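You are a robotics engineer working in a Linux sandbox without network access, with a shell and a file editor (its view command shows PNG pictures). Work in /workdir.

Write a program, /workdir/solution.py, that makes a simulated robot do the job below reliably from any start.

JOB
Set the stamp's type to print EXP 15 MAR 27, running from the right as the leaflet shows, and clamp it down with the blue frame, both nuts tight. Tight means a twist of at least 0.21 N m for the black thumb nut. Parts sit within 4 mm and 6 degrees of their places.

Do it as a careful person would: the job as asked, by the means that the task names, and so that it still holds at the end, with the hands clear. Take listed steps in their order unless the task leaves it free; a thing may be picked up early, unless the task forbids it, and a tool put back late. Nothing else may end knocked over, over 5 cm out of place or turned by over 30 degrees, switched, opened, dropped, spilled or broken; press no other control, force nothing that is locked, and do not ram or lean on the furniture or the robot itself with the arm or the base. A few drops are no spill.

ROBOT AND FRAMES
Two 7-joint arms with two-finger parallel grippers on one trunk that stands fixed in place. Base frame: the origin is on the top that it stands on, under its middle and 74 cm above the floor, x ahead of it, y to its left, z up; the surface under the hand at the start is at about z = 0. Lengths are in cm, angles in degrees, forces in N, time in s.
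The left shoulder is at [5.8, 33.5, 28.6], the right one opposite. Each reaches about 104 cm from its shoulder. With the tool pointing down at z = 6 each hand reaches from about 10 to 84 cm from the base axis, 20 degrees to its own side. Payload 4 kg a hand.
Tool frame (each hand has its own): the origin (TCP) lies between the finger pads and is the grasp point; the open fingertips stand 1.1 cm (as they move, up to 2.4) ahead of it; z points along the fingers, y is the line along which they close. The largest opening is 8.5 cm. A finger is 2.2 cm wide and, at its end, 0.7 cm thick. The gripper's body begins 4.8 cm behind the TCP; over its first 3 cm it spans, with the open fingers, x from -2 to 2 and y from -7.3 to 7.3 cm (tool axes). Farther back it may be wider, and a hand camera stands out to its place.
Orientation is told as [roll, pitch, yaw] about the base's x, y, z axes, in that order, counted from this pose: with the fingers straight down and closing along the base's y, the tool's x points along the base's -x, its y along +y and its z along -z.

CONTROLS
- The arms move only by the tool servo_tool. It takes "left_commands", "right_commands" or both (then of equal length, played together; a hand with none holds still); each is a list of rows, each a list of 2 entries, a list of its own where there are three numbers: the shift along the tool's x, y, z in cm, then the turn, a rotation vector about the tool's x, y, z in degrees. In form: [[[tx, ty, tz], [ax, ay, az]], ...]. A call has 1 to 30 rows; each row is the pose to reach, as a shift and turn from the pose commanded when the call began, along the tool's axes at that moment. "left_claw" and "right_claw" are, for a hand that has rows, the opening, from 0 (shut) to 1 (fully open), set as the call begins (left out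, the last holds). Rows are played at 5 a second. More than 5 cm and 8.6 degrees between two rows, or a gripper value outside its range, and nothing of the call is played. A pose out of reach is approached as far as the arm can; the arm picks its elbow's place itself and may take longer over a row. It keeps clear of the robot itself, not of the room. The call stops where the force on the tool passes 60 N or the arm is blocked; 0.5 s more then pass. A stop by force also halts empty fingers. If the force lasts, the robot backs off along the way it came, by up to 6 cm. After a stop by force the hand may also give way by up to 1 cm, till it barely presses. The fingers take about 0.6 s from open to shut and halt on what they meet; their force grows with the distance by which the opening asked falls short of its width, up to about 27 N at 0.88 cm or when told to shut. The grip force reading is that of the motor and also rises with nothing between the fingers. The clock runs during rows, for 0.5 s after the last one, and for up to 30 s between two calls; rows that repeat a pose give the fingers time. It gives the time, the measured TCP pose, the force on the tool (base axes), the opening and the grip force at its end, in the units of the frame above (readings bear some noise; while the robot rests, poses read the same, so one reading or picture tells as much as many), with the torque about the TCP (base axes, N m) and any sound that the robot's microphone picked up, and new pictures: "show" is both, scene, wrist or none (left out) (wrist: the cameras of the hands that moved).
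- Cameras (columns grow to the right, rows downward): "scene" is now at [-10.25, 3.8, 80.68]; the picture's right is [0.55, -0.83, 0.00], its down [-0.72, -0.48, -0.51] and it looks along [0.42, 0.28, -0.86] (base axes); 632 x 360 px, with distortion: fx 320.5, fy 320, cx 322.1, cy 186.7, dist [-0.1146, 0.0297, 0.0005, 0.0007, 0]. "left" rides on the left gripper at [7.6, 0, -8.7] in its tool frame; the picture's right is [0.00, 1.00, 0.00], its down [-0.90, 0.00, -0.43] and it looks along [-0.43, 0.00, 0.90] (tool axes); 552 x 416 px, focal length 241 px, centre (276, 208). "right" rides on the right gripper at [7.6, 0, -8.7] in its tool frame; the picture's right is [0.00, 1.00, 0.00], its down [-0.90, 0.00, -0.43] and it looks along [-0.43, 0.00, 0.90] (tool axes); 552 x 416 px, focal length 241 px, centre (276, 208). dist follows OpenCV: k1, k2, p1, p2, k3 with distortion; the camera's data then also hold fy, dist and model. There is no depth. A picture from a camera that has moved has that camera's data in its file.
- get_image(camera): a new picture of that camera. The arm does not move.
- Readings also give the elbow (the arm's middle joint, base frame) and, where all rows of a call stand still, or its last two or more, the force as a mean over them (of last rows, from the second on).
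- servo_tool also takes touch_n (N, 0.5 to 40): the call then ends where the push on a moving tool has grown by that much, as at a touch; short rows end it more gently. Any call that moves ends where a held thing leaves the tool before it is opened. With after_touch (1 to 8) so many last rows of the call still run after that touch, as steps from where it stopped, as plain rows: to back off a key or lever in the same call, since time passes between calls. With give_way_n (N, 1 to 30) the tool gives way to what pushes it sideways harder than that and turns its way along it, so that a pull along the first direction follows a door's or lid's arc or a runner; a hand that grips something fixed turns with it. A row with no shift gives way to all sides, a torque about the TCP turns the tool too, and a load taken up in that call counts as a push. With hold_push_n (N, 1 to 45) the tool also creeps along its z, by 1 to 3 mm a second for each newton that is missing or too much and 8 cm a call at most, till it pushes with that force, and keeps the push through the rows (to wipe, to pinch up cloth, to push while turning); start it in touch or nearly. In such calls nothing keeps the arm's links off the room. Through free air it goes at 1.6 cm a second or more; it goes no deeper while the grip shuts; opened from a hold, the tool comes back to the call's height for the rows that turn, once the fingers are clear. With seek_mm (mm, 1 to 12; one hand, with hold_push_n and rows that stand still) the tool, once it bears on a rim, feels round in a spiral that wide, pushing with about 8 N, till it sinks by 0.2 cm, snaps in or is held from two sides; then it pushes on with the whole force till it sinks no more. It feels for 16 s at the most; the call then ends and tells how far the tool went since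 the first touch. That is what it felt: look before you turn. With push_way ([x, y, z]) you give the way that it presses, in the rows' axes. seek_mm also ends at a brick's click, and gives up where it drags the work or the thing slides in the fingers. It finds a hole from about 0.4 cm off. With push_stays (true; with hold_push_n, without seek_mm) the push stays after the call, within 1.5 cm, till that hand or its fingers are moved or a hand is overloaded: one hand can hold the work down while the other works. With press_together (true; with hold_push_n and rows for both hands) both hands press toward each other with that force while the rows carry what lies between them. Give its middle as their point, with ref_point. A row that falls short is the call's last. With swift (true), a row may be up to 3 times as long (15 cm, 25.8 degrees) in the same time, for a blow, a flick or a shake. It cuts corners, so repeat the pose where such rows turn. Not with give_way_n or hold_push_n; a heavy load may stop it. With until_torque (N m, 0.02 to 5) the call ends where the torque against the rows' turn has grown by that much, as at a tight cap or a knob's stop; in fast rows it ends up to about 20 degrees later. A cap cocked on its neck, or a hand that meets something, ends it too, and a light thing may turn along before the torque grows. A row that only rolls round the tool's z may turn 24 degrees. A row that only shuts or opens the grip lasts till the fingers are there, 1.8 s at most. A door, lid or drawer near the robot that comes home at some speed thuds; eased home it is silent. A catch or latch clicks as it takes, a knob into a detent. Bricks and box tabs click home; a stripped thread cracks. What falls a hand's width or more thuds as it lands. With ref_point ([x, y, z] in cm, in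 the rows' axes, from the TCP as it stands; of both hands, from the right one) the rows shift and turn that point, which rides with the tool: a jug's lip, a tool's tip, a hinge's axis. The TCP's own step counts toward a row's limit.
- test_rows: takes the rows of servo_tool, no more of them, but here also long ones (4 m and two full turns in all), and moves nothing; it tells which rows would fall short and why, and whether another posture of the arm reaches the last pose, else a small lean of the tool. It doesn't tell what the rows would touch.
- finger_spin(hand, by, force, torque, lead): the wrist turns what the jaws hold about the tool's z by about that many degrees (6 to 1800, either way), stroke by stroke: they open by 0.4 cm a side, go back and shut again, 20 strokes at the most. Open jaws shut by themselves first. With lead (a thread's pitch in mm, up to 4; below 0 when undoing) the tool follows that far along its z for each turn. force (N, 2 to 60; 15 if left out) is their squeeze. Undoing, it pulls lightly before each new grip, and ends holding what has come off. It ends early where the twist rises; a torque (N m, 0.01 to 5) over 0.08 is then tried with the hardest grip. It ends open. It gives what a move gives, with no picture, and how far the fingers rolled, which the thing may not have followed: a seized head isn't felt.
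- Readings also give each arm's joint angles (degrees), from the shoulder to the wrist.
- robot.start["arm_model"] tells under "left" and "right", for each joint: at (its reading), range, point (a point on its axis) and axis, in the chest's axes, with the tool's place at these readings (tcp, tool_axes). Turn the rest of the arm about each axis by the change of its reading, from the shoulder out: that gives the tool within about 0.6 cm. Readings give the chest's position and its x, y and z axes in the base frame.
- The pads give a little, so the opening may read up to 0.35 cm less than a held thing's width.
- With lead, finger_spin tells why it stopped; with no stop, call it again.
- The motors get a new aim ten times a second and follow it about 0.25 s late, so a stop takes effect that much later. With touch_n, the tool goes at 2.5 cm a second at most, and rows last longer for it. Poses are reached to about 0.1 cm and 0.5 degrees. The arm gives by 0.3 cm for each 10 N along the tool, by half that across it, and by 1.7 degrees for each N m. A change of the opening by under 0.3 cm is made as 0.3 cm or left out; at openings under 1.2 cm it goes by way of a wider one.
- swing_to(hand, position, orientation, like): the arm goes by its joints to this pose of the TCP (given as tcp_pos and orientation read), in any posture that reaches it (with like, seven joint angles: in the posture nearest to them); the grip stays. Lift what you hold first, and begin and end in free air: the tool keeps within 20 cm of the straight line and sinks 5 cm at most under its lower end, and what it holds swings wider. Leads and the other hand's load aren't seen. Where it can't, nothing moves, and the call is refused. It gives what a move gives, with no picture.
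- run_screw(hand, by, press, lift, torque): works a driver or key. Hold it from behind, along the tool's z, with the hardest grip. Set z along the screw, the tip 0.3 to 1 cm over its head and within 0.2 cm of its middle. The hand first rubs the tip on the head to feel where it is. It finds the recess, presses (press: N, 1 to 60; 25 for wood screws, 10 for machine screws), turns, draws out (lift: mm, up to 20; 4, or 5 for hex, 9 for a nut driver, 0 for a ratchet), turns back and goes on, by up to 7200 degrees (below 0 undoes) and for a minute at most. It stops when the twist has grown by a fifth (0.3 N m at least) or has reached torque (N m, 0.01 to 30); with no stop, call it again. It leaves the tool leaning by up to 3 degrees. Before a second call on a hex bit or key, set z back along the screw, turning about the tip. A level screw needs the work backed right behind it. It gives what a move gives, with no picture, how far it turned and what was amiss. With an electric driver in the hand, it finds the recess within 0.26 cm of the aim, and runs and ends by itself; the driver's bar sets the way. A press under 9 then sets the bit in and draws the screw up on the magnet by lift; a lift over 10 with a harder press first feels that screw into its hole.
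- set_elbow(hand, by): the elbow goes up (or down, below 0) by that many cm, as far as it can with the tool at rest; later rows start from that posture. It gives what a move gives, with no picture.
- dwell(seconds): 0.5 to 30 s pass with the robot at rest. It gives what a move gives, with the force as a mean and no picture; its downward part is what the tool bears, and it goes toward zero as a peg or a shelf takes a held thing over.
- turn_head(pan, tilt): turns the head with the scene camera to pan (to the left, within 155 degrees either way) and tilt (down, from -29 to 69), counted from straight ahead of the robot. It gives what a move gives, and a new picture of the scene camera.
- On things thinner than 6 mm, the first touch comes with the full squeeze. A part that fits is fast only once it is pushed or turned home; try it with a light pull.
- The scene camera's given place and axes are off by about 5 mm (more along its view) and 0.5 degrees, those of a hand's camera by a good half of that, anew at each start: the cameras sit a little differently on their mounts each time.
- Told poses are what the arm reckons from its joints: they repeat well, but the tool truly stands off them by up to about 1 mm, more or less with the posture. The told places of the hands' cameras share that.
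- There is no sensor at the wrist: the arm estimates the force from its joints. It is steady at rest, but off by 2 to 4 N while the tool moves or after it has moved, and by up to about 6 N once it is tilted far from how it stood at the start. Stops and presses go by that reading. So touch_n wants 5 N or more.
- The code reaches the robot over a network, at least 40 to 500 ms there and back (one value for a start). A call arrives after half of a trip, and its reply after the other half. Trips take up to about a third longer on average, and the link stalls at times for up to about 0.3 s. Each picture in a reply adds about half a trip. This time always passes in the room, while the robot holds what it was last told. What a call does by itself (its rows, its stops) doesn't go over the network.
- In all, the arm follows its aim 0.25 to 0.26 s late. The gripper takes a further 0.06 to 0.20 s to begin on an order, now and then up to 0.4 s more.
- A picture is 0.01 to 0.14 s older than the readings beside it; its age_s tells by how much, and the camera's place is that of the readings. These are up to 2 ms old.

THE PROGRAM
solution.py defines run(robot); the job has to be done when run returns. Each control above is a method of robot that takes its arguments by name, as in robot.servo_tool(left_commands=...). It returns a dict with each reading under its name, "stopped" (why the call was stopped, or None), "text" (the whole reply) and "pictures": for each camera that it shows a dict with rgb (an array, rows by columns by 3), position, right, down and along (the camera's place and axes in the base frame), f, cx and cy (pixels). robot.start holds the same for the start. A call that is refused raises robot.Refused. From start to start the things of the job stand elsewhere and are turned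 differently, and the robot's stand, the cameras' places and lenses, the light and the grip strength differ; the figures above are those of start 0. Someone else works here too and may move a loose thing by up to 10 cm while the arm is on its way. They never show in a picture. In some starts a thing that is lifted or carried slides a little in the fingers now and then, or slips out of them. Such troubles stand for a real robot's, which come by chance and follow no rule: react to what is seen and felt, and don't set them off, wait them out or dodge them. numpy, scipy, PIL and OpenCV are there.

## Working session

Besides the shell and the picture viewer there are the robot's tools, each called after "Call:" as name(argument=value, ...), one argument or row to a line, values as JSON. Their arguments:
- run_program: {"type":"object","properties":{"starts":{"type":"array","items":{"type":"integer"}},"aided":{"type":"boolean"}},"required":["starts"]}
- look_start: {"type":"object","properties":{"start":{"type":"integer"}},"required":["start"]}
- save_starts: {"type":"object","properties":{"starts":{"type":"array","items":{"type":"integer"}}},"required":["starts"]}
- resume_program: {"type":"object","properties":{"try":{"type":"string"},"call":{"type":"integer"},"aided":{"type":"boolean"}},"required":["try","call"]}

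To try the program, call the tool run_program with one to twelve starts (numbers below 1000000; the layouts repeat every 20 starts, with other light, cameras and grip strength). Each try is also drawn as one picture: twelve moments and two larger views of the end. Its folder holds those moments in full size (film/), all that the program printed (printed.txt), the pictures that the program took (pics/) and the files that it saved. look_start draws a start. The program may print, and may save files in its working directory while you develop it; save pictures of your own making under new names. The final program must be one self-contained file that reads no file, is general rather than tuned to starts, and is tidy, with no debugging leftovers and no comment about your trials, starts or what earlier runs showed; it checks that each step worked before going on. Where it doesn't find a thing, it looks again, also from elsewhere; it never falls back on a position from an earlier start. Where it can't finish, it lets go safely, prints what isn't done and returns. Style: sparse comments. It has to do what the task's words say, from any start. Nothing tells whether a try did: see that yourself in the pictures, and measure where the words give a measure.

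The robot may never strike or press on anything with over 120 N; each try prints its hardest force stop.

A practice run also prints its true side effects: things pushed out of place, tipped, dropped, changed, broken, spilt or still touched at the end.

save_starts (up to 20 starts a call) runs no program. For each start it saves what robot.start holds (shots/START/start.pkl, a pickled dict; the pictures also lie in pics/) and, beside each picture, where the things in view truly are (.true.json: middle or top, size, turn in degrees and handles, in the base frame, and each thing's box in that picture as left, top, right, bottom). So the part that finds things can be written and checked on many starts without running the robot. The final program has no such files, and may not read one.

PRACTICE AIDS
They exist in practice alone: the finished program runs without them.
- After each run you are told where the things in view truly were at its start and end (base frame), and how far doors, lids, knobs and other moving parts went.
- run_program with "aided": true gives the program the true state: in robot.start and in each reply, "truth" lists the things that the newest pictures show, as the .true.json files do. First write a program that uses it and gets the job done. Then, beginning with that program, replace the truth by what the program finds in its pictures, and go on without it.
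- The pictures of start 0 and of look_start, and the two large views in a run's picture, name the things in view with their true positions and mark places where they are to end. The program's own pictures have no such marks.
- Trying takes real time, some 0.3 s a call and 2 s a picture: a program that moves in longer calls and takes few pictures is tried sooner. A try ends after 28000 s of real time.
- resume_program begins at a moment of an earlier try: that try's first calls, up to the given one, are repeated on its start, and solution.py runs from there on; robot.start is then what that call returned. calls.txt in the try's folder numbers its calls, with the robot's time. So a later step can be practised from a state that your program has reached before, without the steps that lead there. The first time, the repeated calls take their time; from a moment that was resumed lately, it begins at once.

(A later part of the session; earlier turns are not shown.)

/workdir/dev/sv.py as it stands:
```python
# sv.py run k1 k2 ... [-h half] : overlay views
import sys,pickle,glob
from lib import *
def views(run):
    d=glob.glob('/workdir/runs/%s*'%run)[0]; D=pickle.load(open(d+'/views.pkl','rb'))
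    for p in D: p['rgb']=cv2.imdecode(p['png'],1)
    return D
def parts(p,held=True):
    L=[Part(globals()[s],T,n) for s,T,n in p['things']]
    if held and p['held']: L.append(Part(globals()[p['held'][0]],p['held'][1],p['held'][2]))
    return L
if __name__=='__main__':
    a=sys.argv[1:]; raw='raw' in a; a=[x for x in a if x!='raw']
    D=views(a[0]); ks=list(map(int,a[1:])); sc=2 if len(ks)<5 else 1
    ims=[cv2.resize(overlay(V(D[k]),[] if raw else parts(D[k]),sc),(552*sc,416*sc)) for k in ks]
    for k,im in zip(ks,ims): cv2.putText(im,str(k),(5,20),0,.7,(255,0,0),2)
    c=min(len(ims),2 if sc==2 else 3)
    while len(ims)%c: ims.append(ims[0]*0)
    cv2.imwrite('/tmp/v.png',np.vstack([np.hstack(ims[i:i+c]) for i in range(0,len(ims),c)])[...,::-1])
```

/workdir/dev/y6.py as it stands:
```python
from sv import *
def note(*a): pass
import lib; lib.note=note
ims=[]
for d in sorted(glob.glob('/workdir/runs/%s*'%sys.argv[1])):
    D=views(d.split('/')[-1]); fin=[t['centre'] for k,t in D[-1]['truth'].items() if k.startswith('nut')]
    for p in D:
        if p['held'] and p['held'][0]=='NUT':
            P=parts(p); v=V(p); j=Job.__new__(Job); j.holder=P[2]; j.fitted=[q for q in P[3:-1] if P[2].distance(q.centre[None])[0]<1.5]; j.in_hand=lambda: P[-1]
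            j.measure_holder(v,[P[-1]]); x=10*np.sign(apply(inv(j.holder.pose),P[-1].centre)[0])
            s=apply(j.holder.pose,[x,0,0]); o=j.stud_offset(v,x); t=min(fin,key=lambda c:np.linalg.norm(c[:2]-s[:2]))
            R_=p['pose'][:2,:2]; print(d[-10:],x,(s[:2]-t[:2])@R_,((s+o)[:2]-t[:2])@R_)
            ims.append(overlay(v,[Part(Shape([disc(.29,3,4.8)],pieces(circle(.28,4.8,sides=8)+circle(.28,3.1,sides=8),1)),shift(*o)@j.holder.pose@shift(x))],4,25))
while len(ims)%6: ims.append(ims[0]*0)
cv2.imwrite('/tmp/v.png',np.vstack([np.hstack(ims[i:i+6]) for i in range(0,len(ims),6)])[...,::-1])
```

Call:
run_program(
  starts=[15,8,9,10,11,12,13,14],
  aided=true,
)

```text
start 15: the program ran to its end; ended at 989 s after 367 calls; force stops 0; side effects: none; picture: runs/020_start15/film.png
truly, at the start (base frame, cm): type holder middle [21.7, -3.0, 2.4], turned -172.0 degrees; expiry type middle [27.8, 31.3, 2.0], turned -90.0 degrees; blank type middle [16.2, 31.3, 1.8], turned -90.0 degrees; one type middle [22.0, 28.9, 2.0], turned -90.0 degrees; five type middle [16.2, 36.8, 2.0], turned -90.0 degrees; march type middle [27.8, 24.9, 2.0], turned -90.0 degrees; two type middle [22.0, 24.1, 2.0], turned -90.0 degrees; seven type middle [22.0, 38.5, 2.0], turned -90.0 degrees; clamp frame middle [23.1, -16.1, 2.1], turned 2.0 degrees; black thumb nut middle [18.8, -22.9, 1.3], turned -178.0 degrees; black thumb nut middle [27.8, -22.7, 1.3], turned -178.0 degrees; date stamp leaflet middle [52.0, 0.8, 13.3], turned -94.0 degrees; april type middle [27.8, 37.7, 2.0], turned -90.0 degrees; four type middle [22.0, 33.7, 2.0], turned -90.0 degrees; type tray middle [22.0, 31.3, 0.6], turned -90.0 degrees; clamp tray middle [23.2, -18.6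, 0.9], turned -88.0 degrees
truly, at the end (base frame, cm): type holder middle [21.7, -3.0, 2.4], turned -172.0 degrees; expiry type middle [16.7, -3.7, 2.8], turned -172.0 degrees; blank type middle [19.0, -3.3, 2.6], turned -172.0 degrees; one type middle [20.3, -3.1, 2.8], turned -172.0 degrees; five type middle [21.6, -3.0, 2.8], turned -172.0 degrees; march type middle [23.8, -2.7, 2.8], turned -172.0 degrees; two type middle [26.1, -2.3, 2.8], turned -172.0 degrees; seven type middle [27.4, -2.1, 2.8], turned -172.0 degrees; clamp frame middle [21.8, -2.9, 2.9], turned 8.0 degrees; black thumb nut middle [11.8, -4.4, 3.8], turned 164.0 degrees; black thumb nut middle [27.8, -22.7, 1.3], turned -178.0 degrees
Stopped at tightening the right nut: the nut doesn't come down tight. Not done: tightening the right nut, putting the left nut on, tightening the left nut, checking the stamp, tidying the spare type.

start 8: the program ran to its end; ended at 817 s after 303 calls; force stops 0; side effects: none; picture: runs/020_start8/film.png
truly, at the start (base frame, cm): type holder middle [25.0, -4.2, 2.4], turned -90.0 degrees; expiry type middle [32.8, 21.3, 2.0], turned -90.0 degrees; blank type middle [21.2, 21.3, 1.8], turned -90.0 degrees; one type middle [27.0, 18.9, 2.0], turned -90.0 degrees; five type middle [21.2, 26.8, 2.0], turned -90.0 degrees; march type middle [32.8, 14.9, 2.0], turned -90.0 degrees; two type middle [27.0, 14.1, 2.0], turned -90.0 degrees; seven type middle [27.0, 28.5, 2.0], turned -90.0 degrees; clamp frame middle [28.0, -26.3, 2.1], turned 5.0 degrees; black thumb nut middle [24.1, -33.4, 1.3], turned -175.0 degrees; black thumb nut middle [33.1, -32.6, 1.3], turned -175.0 degrees; date stamp leaflet middle [56.9, 0.5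, 13.3], turned -90.0 degrees; april type middle [32.8, 27.7, 2.0], turned -90.0 degrees; four type middle [27.0, 23.7, 2.0], turned -90.0 degrees; type tray middle [27.0, 21.3, 0.6], turned -90.0 degrees; eight type middle [21.2, 15.8, 2.0], turned -90.0 degrees
truly, at the end (base frame, cm): type holder middle [24.9, -4.2, 2.4], turned -90.0 degrees; expiry type middle [24.9, -9.2, 2.8], turned -90.0 degrees; blank type middle [24.9, -6.9, 2.6], turned -90.0 degrees; one type middle [24.9, -5.6, 2.8], turned -90.0 degrees; five type middle [24.9, -4.3, 2.8], turned -90.0 degrees; march type middle [24.9, -2.0, 2.8], turned -90.0 degrees; two type middle [24.9, 0.3, 2.8], turned -90.0 degrees; seven type middle [24.9, 1.6, 2.8], turned -90.0 degrees; clamp frame middle [24.9, -4.2, 2.8], turned 90.0 degrees; black thumb nut middle [25.0, 5.8, 3.8], turned 171.0 degrees; black thumb nut middle [24.9, -14.2, 3.8], turned 96.0 degrees
Done: the type is set for EXP 15 MAR 27 and clamped, both nuts tight.

start 9: the program ran to its end; ended at 853 s after 313 calls; force stops 0; side effects: none; picture: runs/020_start9/film.png
truly, at the start (base frame, cm): type holder middle [25.0, -4.2, 2.4], turned -90.0 degrees; expiry type middle [35.1, 23.7, 2.0], turned -81.0 degrees; blank type middle [23.7, 21.8, 1.8], turned -81.0 degrees; one type middle [29.8, 20.4, 2.0], turned -81.0 degrees; five type middle [22.8, 27.2, 2.0], turned -81.0 degrees; march type middle [36.2, 17.4, 2.0], turned -81.0 degrees; two type middle [30.6, 15.7, 2.0], turned -81.0 degrees; seven type middle [28.2, 29.9, 2.0], turned -81.0 degrees; clamp frame middle [27.8, -25.6, 2.1], turned -1.0 degrees; black thumb nut middle [23.2, -32.2, 1.3], turned 179.0 degrees; black thumb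 nut middle [32.2, -32.3, 1.3], turned 179.0 degrees; date stamp leaflet middle [57.1, 1.2, 13.3], turned -87.0 degrees; april type middle [34.1, 30.0, 2.0], turned -81.0 degrees; four type middle [29.0, 25.1, 2.0], turned -81.0 degrees; type tray middle [29.4, 22.8, 0.6], turned -81.0 degrees; eight type middle [24.6, 16.4, 2.0], turned -81.0 degrees
truly, at the end (base frame, cm): type holder middle [24.9, -4.2, 2.4], turned -90.0 degrees; expiry type middle [24.9, -9.2, 2.8], turned -90.0 degrees; blank type middle [24.9, -6.9, 2.6], turned -90.0 degrees; one type middle [24.9, -5.6, 2.8], turned -90.0 degrees; five type middle [24.9, -4.3, 2.8], turned -90.0 degrees; march type middle [24.9, -2.0, 2.8], turned -90.0 degrees; two type middle [24.9, 0.3, 2.8], turned -90.0 degrees; seven type middle [24.9, 1.6, 2.8], turned -90.0 degrees; clamp frame middle [24.9, -4.3, 2.8], turned -90.0 degrees; black thumb nut middle [24.9, -14.2, 3.8], turned 130.0 degrees; black thumb nut middle [25.0, 5.8, 3.8], turned 162.0 degrees
Done: the type is set for EXP 15 MAR 27 and clamped, both nuts tight.

start 10: the program ran to its end; ended at 839 s after 293 calls; force stops 0; side effects: none; picture: runs/020_start10/film.png
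truly, at the start (base frame, cm): type holder middle [25.0, -4.2, 2.4], turned -90.0 degrees; expiry type middle [32.8, 21.3, 2.0], turned -90.0 degrees; blank type middle [21.2, 21.3, 1.8], turned -90.0 degrees; one type middle [27.0, 18.9, 2.0], turned -90.0 degrees; five type middle [21.2, 26.8, 2.0], turned -90.0 degrees; march type middle [32.8, 14.9, 2.0], turned -90.0 degrees; two type middle [27.0, 14.1, 2.0], turned -90.0 degrees; seven type middle [27.0, 28.5, 2.0], turned -90.0 degrees; clamp frame middle [27.2, -25.5, 2.1], turned 4.0 degrees; black thumb nut middle [23.2, -32.5, 1.3], turned -176.0 degrees; black thumb nut middle [32.1, -31.9, 1.3], turned -176.0 degrees; date stamp leaflet middle [56.4, 3.0, 13.3], turned -85.0 degrees; april type middle [32.8, 27.7, 2.0], turned -90.0 degrees; four type middle [27.0, 23.7, 2.0], turned -90.0 degrees; type tray middle [27.0, 21.3, 0.6], turned -90.0 degrees; eight type middle [21.2, 15.8, 2.0], turned -90.0 degrees
truly, at the end (base frame, cm): type holder middle [24.9, -4.2, 2.4], turned -90.0 degrees; expiry type middle [24.9, -9.2, 2.8], turned -90.0 degrees; one type middle [24.9, -5.6, 2.8], turned -90.0 degrees; march type middle [24.9, -2.0, 2.8], turned -90.0 degrees; two type middle [24.8, 0.3, 2.8], turned -90.0 degrees; clamp frame middle [24.8, -4.2, 2.8], turned -90.0 degrees; black thumb nut middle [24.9, -14.2, 3.8], turned 171.0 degrees; black thumb nut middle [24.8, 5.8, 3.8], turned 158.0 degrees
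Done: the type is set for EXP 15 MAR 27 and clamped, both nuts tight.

start 11: the program ran to its end; ended at 821 s after 308 calls; force stops 0; side effects: none; picture: runs/020_start11/film.png
truly, at the start (base frame, cm): type holder middle [25.0, -4.2, 2.4], turned -90.0 degrees; expiry type middle [32.8, 21.3, 2.0], turned -90.0 degrees; blank type middle [21.2, 21.3, 1.8], turned -90.0 degrees; one type middle [27.0, 18.9, 2.0], turned -90.0 degrees; five type middle [21.2, 26.8, 2.0], turned -90.0 degrees; march type middle [32.8, 14.9, 2.0], turned -90.0 degrees; two type middle [27.0, 14.1, 2.0], turned -90.0 degrees; seven type middle [27.0, 28.5, 2.0], turned -90.0 degrees; clamp frame middle [30.0, -25.7, 2.1], turned 0.0 degrees; black thumb nut middle [25.5, -32.4, 1.3], turned 180.0 degrees; black thumb nut middle [34.5, -32.4, 1.3], turned 180.0 degrees; date stamp leaflet middle [52.5, 7.1, 13.3], turned -94.0 degrees; april type middle [32.8, 27.7, 2.0], turned -90.0 degrees; four type middle [27.0, 23.7, 2.0], turned -90.0 degrees; clamp tray middle [30.0, -28.2, 0.9], turned -90.0 degrees; type tray middle [27.0, 21.3, 0.6], turned -90.0 degrees
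truly, at the end (base frame, cm): type holder middle [25.0, -4.2, 2.4], turned -90.0 degrees; expiry type middle [25.0, -9.2, 2.8], turned -90.0 degrees; blank type middle [25.0, -6.9, 2.6], turned -90.0 degrees; one type middle [25.0, -5.6, 2.8], turned -90.0 degrees; five type middle [25.0, -4.3, 2.8], turned -90.0 degrees; march type middle [25.0, -2.0, 2.8], turned -90.0 degrees; two type middle [25.0, 0.3, 2.8], turned -90.0 degrees; seven type middle [25.0, 1.6, 2.8], turned -90.0 degrees; clamp frame middle [25.0, -4.3, 2.8], turned 90.0 degrees; black thumb nut middle [25.0, -14.2, 3.8], turned 161.0 degrees; black thumb nut middle [25.0, 5.8, 3.8], turned -83.0 degrees
Done: the type is set for EXP 15 MAR 27 and clamped, both nuts tight.

start 12: the program ran to its end; ended at 831 s after 262 calls; force stops 0; side effects: none; picture: runs/020_start12/film.png
truly, at the start (base frame, cm): type holder middle [25.0, 5.8, 2.4], turned -90.0 degrees; expiry type middle [32.8, 31.3, 2.0], turned -90.0 degrees; blank type middle [21.2, 31.3, 1.8], turned -90.0 degrees; one type middle [27.0, 28.9, 2.0], turned -90.0 degrees; five type middle [21.2, 36.8, 2.0], turned -90.0 degrees; march type middle [32.8, 24.9, 2.0], turned -90.0 degrees; two type middle [27.0, 24.1, 2.0], turned -90.0 degrees; seven type middle [27.0, 38.5, 2.0], turned -90.0 degrees; clamp frame middle [25.0, -16.6, 2.1], turned 12.0 degrees; black thumb nut middle [22.0, -24.1, 1.3], turned -168.0 degrees; black thumb nut middle [30.8, -22.2, 1.3], turned -168.0 degrees; date stamp leaflet middle [56.7, -6.4, 13.3], turned -93.0 degrees; april type middle [32.8, 37.7, 2.0], turned -90.0 degrees; clamp tray middle [25.5, -19.0, 0.9], turned -78.0 degrees; four type middle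 [27.0, 33.7, 2.0], turned -90.0 degrees; type tray middle [27.0, 31.3, 0.6], turned -90.0 degrees
truly, at the end (base frame, cm): type holder middle [25.0, 5.8, 2.4], turned -90.0 degrees; expiry type middle [25.0, 0.8, 2.8], turned -90.0 degrees; blank type middle [25.0, 3.1, 2.6], turned -90.0 degrees; one type middle [25.0, 4.4, 2.8], turned -90.0 degrees; five type middle [25.0, 5.7, 2.8], turned -90.0 degrees; march type middle [25.0, 8.0, 2.8], turned -90.0 degrees; two type middle [25.0, 10.3, 2.8], turned -90.0 degrees; seven type middle [25.0, 11.6, 2.8], turned -90.0 degrees; clamp frame middle [25.0, 5.9, 2.8], turned 90.0 degrees; black thumb nut middle [25.0, -4.2, 3.8], turned -178.0 degrees; black thumb nut middle [25.0, 15.8, 3.8], turned 164.0 degrees
Done: the type is set for EXP 15 MAR 27 and clamped, both nuts tight.

start 13: the program ran to its end; ended at 811 s after 271 calls; force stops 0; side effects: none; picture: runs/020_start13/film.png
truly, at the start (base frame, cm): type holder middle [25.0, 15.8, 2.4], turned -90.0 degrees; expiry type middle [34.5, 43.9, 2.0], turned -84.0 degrees; blank type middle [23.0, 42.7, 1.8], turned -84.0 degrees; one type middle [29.0, 40.9, 2.0], turned -84.0 degrees; march type middle [35.2, 37.5, 2.0], turned -84.0 degrees; two type middle [29.5, 36.1, 2.0], turned -84.0 degrees; seven type middle [28.0, 50.5, 2.0], turned -84.0 degrees; clamp frame middle [22.0, -6.1, 2.1], turned 12.0 degrees; black thumb nut middle [19.0, -13.6, 1.3], turned -168.0 degrees; black thumb nut middle [27.8, -11.7, 1.3], turned -168.0 degrees; april type middle [33.9, 50.3, 2.0], turned -84.0 degrees; date stamp leaflet middle [51.1, 7.8, 13.3], turned -86.0 degrees; four type middle [28.5, 45.7, 2.0], turned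 -84.0 degrees; type tray middle [28.8, 43.3, 0.6], turned -84.0 degrees; eight type middle [23.5, 37.2, 2.0], turned -84.0 degrees; clamp tray middle [22.5, -8.6, 0.9], turned -78.0 degrees
truly, at the end (base frame, cm): type holder middle [25.0, 15.8, 2.4], turned -91.0 degrees; expiry type middle [25.0, 10.8, 2.8], turned -91.0 degrees; blank type middle [24.9, 13.1, 2.6], turned -91.0 degrees; one type middle [25.0, 14.4, 2.8], turned -91.0 degrees; five type middle [25.0, 15.7, 2.8], turned -91.0 degrees; march type middle [25.1, 18.0, 2.8], turned -91.0 degrees; two type middle [25.1, 20.3, 2.8], turned -91.0 degrees; seven type middle [25.0, 21.6, 2.8], turned -90.0 degrees; clamp frame middle [25.1, 15.7, 2.8], turned -91.0 degrees; black thumb nut middle [24.9, 5.8, 3.8], turned -162.0 degrees; black thumb nut middle [25.1, 25.8, 3.8], turned 139.0 degrees
Done: the type is set for EXP 15 MAR 27 and clamped, both nuts tight.

start 14: the program ran to its end; ended at 781 s after 273 calls; force stops 0; side effects: none; picture: runs/020_start14/film.png
truly, at the start (base frame, cm): type holder middle [25.0, -4.2, 2.4], turned -90.0 degrees; expiry type middle [34.6, 21.4, 2.0], turned -92.0 degrees; blank type middle [23.1, 21.8, 1.8], turned -92.0 degrees; one type middle [28.8, 19.2, 2.0], turned -92.0 degrees; five type middle [23.3, 27.3, 2.0], turned -92.0 degrees; march type middle [34.4, 15.0, 2.0], turned -92.0 degrees; two type middle [28.6, 14.4, 2.0], turned -92.0 degrees; seven type middle [29.1, 28.8, 2.0], turned -92.0 degrees; clamp frame middle [25.9, -26.4, 2.1], turned -2.0 degrees; black thumb nut middle [21.1, -32.9, 1.3], turned 178.0 degrees; black thumb nut middle [30.1, -33.3, 1.3], turned 178.0 degrees; date stamp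 leaflet middle [56.0, 4.8, 13.3], turned -93.0 degrees; april type middle [34.9, 27.8, 2.0], turned -92.0 degrees; four type middle [28.9, 24.0, 2.0], turned -92.0 degrees; type tray middle [28.9, 21.6, 0.6], turned -92.0 degrees; eight type middle [22.9, 16.4, 2.0], turned -92.0 degrees
truly, at the end (base frame, cm): type holder middle [24.9, -4.2, 2.4], turned -90.0 degrees; expiry type middle [25.0, -9.2, 2.8], turned -90.0 degrees; blank type middle [25.0, -6.9, 2.6], turned -90.0 degrees; one type middle [25.0, -5.6, 2.8], turned -90.0 degrees; five type middle [24.9, -4.3, 2.8], turned -90.0 degrees; march type middle [24.9, -2.0, 2.8], turned -90.0 degrees; two type middle [24.9, 0.3, 2.8], turned -90.0 degrees; seven type middle [24.9, 1.6, 2.8], turned -90.0 degrees; clamp frame middle [24.9, -4.3, 2.8], turned -90.0 degrees; black thumb nut middle [25.0, -14.2, 3.8], turned 173.0 degrees; black thumb nut middle [24.9, 5.8, 3.8], turned -178.0 degrees
Done: the type is set for EXP 15 MAR 27 and clamped, both nuts tight.
```

```bash
cd /workdir/dev; python sm.py 020; python y6.py 020; sed -n '/STEP tightening/,$p' ../runs/020_start15/log.txt | grep -E '^  \*|finge' | sed -E 's/ E\[[^]]*\]//'| cut -c1-300 | head -24
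```

```text
020_start10  real 956 hold 0.52 conf 0.98 {'frame': 3, 'right nut': 2, 'left nut': 3} 7:SLIP[27 28 6] 7:mishap
020_start11  real 960 hold 0.59 conf 0.89 {'5': 2} 5:SLIP[24 -2 7] 5:mishap 5:insp1.05 5:lean25/30
020_start12  real 907 hold 0.72 conf 0.95 {} 5:lean3/3 7:lean9/9 T-right nut:short T-left nut:short
020_start13  real 915 hold 0.62 conf 0.98 {'right nut': 2} blank:lean15/15 5:lean24/24 MAR:lean3/3 2:lean6/6 7:lean9/9
020_start14  real 916 hold 0.64 conf 0.98 {'frame': 5} T-left nut:short
020_start15 real 1089 hold 0.62 conf 1.05 {'blank': 2, '5': 2, 'right nut': 10} blank:lean8/8 1:SLIP[21 28 6] 1:mishap 5:lean30/30 2:SLIP[21 24 6] 2:mishap 2:SLIP[21 23 7] 2:mishap 7:lean6/6 frame:lean3/3 right nut:lean3/3 T-right nut:short
020_start8  real 966 hold 0.66 conf 0.94 {'right nut': 8} EXP:insp1.12 left nut:insp0.96
020_start9  real 973 hold 0.64 conf 0.97 {'left nut': 2} EXP:insp1.16 1:SLIP[25 -1 7] 1:mishap 5:short MAR:SLIP[36 17 7] MAR:mishap
20_start10 10.0 [ 0.069 -0.156] [ 0.135 -0.164]
20_start10 -10.0 [ 0.219 -0.174] [ 0.216 -0.185]
20_start11 10.0 [ 0.009 -0.028] [0.066 0.002]
20_start11 -10.0 [-0.065  0.066] [0.026 0.02 ]
20_start12 10.0 [-0.116 -0.063] [-0.009  0.023]
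20_start12 -10.0 [ 0.017 -0.006] [-0.005  0.014]
20_start13 10.0 [ 0.037 -0.145] [ 0.108 -0.084]
20_start13 -10.0 [-0.11  -0.113] [-0.051 -0.139]
20_start14 10.0 [-0.004 -0.009] [0.075 0.052]
20_start14 -10.0 [0.209 0.044] [ 0.127 -0.031]
20_start15 10.0 [ 0.153 -0.103] [0.165 0.039]
020_start8 10.0 [ 0.052 -0.153] [ 0.052 -0.153]
020_start8 -10.0 [-0.025  0.015] [0.046 0.072]
020_start9 10.0 [ 0.002 -0.071] [ 0.078 -0.037]
020_start9 -10.0 [0.027 0.021] [0.036 0.057]
  * STEP tightening the right nut
  * holder [21.83 -2.90 -0.02] -171.72 0.74
  * nut height [10.10 0.03 3.62] 1.07
#307 620s finge l [11.83, -4.45, 6.04] [0.2, -0.8, -121.7] F[-1.3, 0.9, -0.1] o4.25 J[39, 54, -67, 118, 64, 56, 161] by=1800 orque=0.2   ['fingers rolled: 940.0', 'strokes: 6']
#309 693s finge l [11.76, -4.45, 5.98] [1.0, 0.1, -121.8] F[-1.0, 1.8, 0.2] o3.92 J[40, 54, -67, 117, 64, 57, 159] by=1800 orque=0.2   ['fingers rolled: 900.0', 'strokes: 6']
#311 734s finge l [11.81, -4.48, 6.01] [0.2, 0.1, -66.1] F[-1.8, 0.2, 1.8] o3.92 J[44, 48, -57, 117, 56, 49, 112] by=1800 orque=0.2  the twist at the wrist rose to the torque asked for ['fingers rolled: 336.0', 'strokes: 4']
#312 742s finge l [11.79, -4.48, 6.03] [0.0, 0.1, -126.0] F[-0.3, -0.6, -0.7] o3.92 J[40, 54, -67, 117, 63, 57, 165] by=60 orque=0.35   ['fingers rolled: 60.0', 'strokes: 1']
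#313 763s finge l [11.8, -4.46, 6.03] [0.0, 0.1, -129.9] F[-0.6, 0.4, 0.9] o4.00 J[40, 54, -67, 117, 63, 57, 169] by=60 orque=0.35   ['fingers rolled: 60.0', 'strokes: 2']
  * holder [21.80 -2.91 0.01] -171.79 0.76
  * nut height [10.09 0.04 3.02] 1.06
#323 795s finge l [11.82, -4.4, 5.97] [0.4, 0.2, 98.6] F[-1.7, 0.3, -1.0] o3.92 J[79, 32, -2, 118, 2, 29, -1] by=1800 orque=0.2  the twist at the wrist rose to the torque asked for ['fingers rolled: 0.0', 'strokes: 2']
#324 802s finge l [11.83, -4.43, 5.96] [-0.1, 0.3, 38.7] F[0.5, -0.5, 0.4] o4.00 J[63, 35, -24, 118, 26, 32, 35] by=60 orque=0.35   ['fingers rolled: 60.0', 'strokes: 1']
#325 817s finge l [11.84, -4.43, 6.04] [-0.4, 0.4, 6.6] F[-2.1, 0.9, 1.6] o4.25 J[55, 38, -36, 118, 37, 36, 57] by=60 orque=0.35   ['fingers rolled: 60.0', 'strokes: 2']
  * holder [21.79 -2.93 0.03] -171.76 0.68
  * nut height [10.10 0.02 3.04] 1.05
#332 839s finge l [11.78, -4.34, 6.01] [0.3, 0.0, 98.0] F[0.3, 0.3, 0.9] o3.92 J[71, 33, -14, 118, 14, 30, -12] by=1800 orque=0.2  the twist at the wrist rose to the torque asked for ['fingers rolled: 1.0', 'strokes: 2']
#333 847s finge l [11.84, -4.4, 6.0] [0.1, 0.2, 38.0] F[0.1, -1.3, -0.7] o4.00 J[58, 36, -31, 118, 32, 35, 30] by=60 orque=0.35   ['fingers rolled: 60.0', 'strokes: 1']
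#334 855s finge l [11.83, -4.45, 6.03] [-0.4, 0.2, -22.1] F[-0.6, -0.6, 0.1] o4.20 J[49, 42, -47, 117, 47, 41, 76] by=60 orque=0.35   ['fingers rolled: 60.0', 'strokes: 1']
  * holder [21.79 -2.93 0.04] -171.65 0.69
  * nut height [10.09 0.01 3.04] 1.06
#342 879s finge l [11.81, -4.45, 6.01] [0.1, -0.2, 98.1] F[0.0, -0.1, -0.5] o3.92 J[69, 34, -16, 118, 17, 31, -16] by=1800 orque=0.2  the twist at the wrist rose to the torque asked for ['fingers rolled: 1.0', 'strokes: 2']
#343 886s finge l [11.79, -4.44, 6.01] [-0.1, 0.0, 38.3] F[-1.0, 0.8, -0.4] o4.00 J[58, 37, -33, 117, 34, 35, 27] by=60 orque=0.35   ['fingers rolled: 60.0', 'strokes: 1']
#344 893s finge l [11.85, -4.44, 6.04] [-0.1, 0.0, -21.8] F[-1.5, 1.3, 0.2] o4.20 J[48, 43, -48, 117, 48, 42, 74] by=60 orque=0.35   ['fingers rolled: 60.0', 'strokes: 1']
  * holder [21.81 -2.88 -0.00] -171.57 0.71
```

View /tmp/v.png

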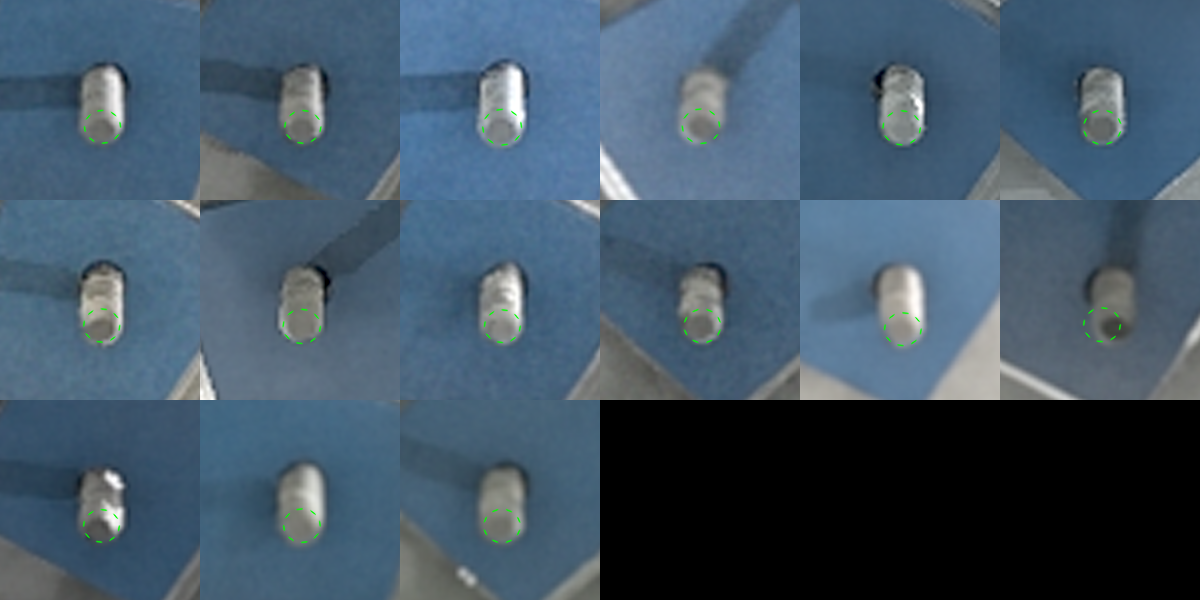

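```bash
cd /workdir; sed -n '311,313p' runs/020_start15/calls.txt | cut -c1-200; cat > solution.py <<'E'
import numpy as np
def run(robot):
    h = 'left'
    def go(roll, claw=None, n=4, **k):
        rows = [[[0, 0, 0], [0, 0, roll * min(1, (i + 1) / n)]] for i in range(n + 3)]
        if claw is not None: k[h + '_claw'] = claw
        o = robot.servo_tool(**{h + '_commands': rows}, **k)
        print(roll, claw, o[h + '_orientation'], o[h + '_wrist_torque'], o[h + '_opening'], o[h + '_gripper_force'], o['stopped'])
    go(0, 0.5); go(0, 0)
    for r in (2, 2, 2, 4, 4, 4, 4, 4, 4): go(r)
    go(0, 0.5); go(-28); go(0, 0); go(10); go(0, 0.5); go(-10)
    for t, f in ((0.3, 15), (0.26, 15), (0.35, 60)):
        o = robot.finger_spin(hand=h, by=40, force=f, torque=t, lead=1.0); print(t, f, o['stopped'], o['fingers rolled'])
E
```

```text
311 734.5 s finger_spin
312 741.8 s finger_spin
313 763.1 s finger_spin
```

Call:
resume_program(
  try="020_start15",
  call=311,
)

```text
start 15: the program ran to its end; ended at 815 s after 20 calls; force stops 0; side effects: none; picture: runs/021_start15/film.png
truly, at the start (base frame, cm): type holder middle [21.7, -3.0, 2.4], turned -172.0 degrees; expiry type middle [27.8, 31.3, 2.0], turned -90.0 degrees; blank type middle [16.2, 31.3, 1.8], turned -90.0 degrees; one type middle [22.0, 28.9, 2.0], turned -90.0 degrees; five type middle [16.2, 36.8, 2.0], turned -90.0 degrees; march type middle [27.8, 24.9, 2.0], turned -90.0 degrees; two type middle [22.0, 24.1, 2.0], turned -90.0 degrees; seven type middle [22.0, 38.5, 2.0], turned -90.0 degrees; clamp frame middle [23.1, -16.1, 2.1], turned 2.0 degrees; black thumb nut middle [18.8, -22.9, 1.3], turned -178.0 degrees; black thumb nut middle [27.8, -22.7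, 1.3], turned -178.0 degrees; date stamp leaflet middle [52.0, 0.8, 13.3], turned -94.0 degrees; april type middle [27.8, 37.7, 2.0], turned -90.0 degrees; four type middle [22.0, 33.7, 2.0], turned -90.0 degrees; type tray middle [22.0, 31.3, 0.6], turned -90.0 degrees; clamp tray middle [23.2, -18.6, 0.9], turned -88.0 degrees
truly, at the end (base frame, cm): type holder middle [21.7, -3.0, 2.4], turned -172.0 degrees; expiry type middle [16.7, -3.7, 2.8], turned -172.0 degrees; march type middle [23.9, -2.7, 2.8], turned -172.0 degrees; clamp frame middle [21.8, -2.9, 2.9], turned 8.0 degrees; black thumb nut middle [11.8, -4.4, 3.8], turned 168.0 degrees; black thumb nut middle [27.8, -22.7, 1.3], turned -178.0 degrees; clamp tray middle [23.2, -18.6, 0.9], turned -88.0 degrees; eight type middle [16.2, 25.8, 2.0], turned -90.0 degrees; type tray middle [22.0, 31.3, 0.6], turned -90.0 degrees; date stamp leaflet middle [52.0, 0.8, 13.3], turned -94.0 degrees; four type middle [22.0, 33.7, 2.0], turned -90.0 degrees
0 0.5 [0.2, 0.1, -66.1] [0.08, -0.26, -0.05] 4.25 0.0 None
0 0 [0.2, 0.1, -66.1] [0.16, -0.38, -0.12] 2.6 21.8 None
2 None [0.2, 0.1, -67.8] [0.17, -0.3, 0.02] 2.6 22.0 None
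2 None [0.2, 0.1, -69.7] [-0.02, -0.11, 0.11] 2.6 21.3 None
2 None [0.3, 0.1, -71.9] [-0.01, -0.03, 0.23] 2.6 22.1 None
4 None [0.3, 0.0, -75.8] [-0.09, -0.21, 0.0] 2.6 21.8 None
4 None [0.2, 0.0, -79.7] [0.37, -0.21, 0.34] 2.64 22.1 None
4 None [0.2, -0.1, -83.5] [0.05, -0.33, 0.3] 2.68 22.1 None
4 None [0.2, 0.2, -87.8] [0.16, -0.27, 0.18] 2.73 22.0 None
4 None [0.2, 0.2, -91.7] [0.16, 0.13, 0.22] 2.75 21.2 None
4 None [0.2, 0.0, -95.7] [-0.01, 0.02, 0.36] 2.75 21.7 None
0 0.5 [0.2, 0.0, -95.9] [-0.07, -0.05, 0.07] 4.29 0.0 None
-28 None [0.2, 0.0, -68.1] [0.38, -0.09, 0.14] 4.29 0.0 None
0 0 [0.2, 0.0, -68.3] [0.44, -0.2, 0.04] 2.73 21.8 None
10 None [0.1, 0.0, -78.0] [0.12, -0.24, 0.05] 2.6 21.7 None
0 0.5 [0.2, 0.0, -78.1] [0.07, -0.09, 0.01] 4.25 0.0 None
-10 None [0.2, 0.0, -68.2] [0.1, -0.11, 0.02] 4.25 0.1 None
0.3 15 None 40.0
0.26 15 the twist at the wrist rose to the torque asked for 22.0
0.35 60 None 40.0
```

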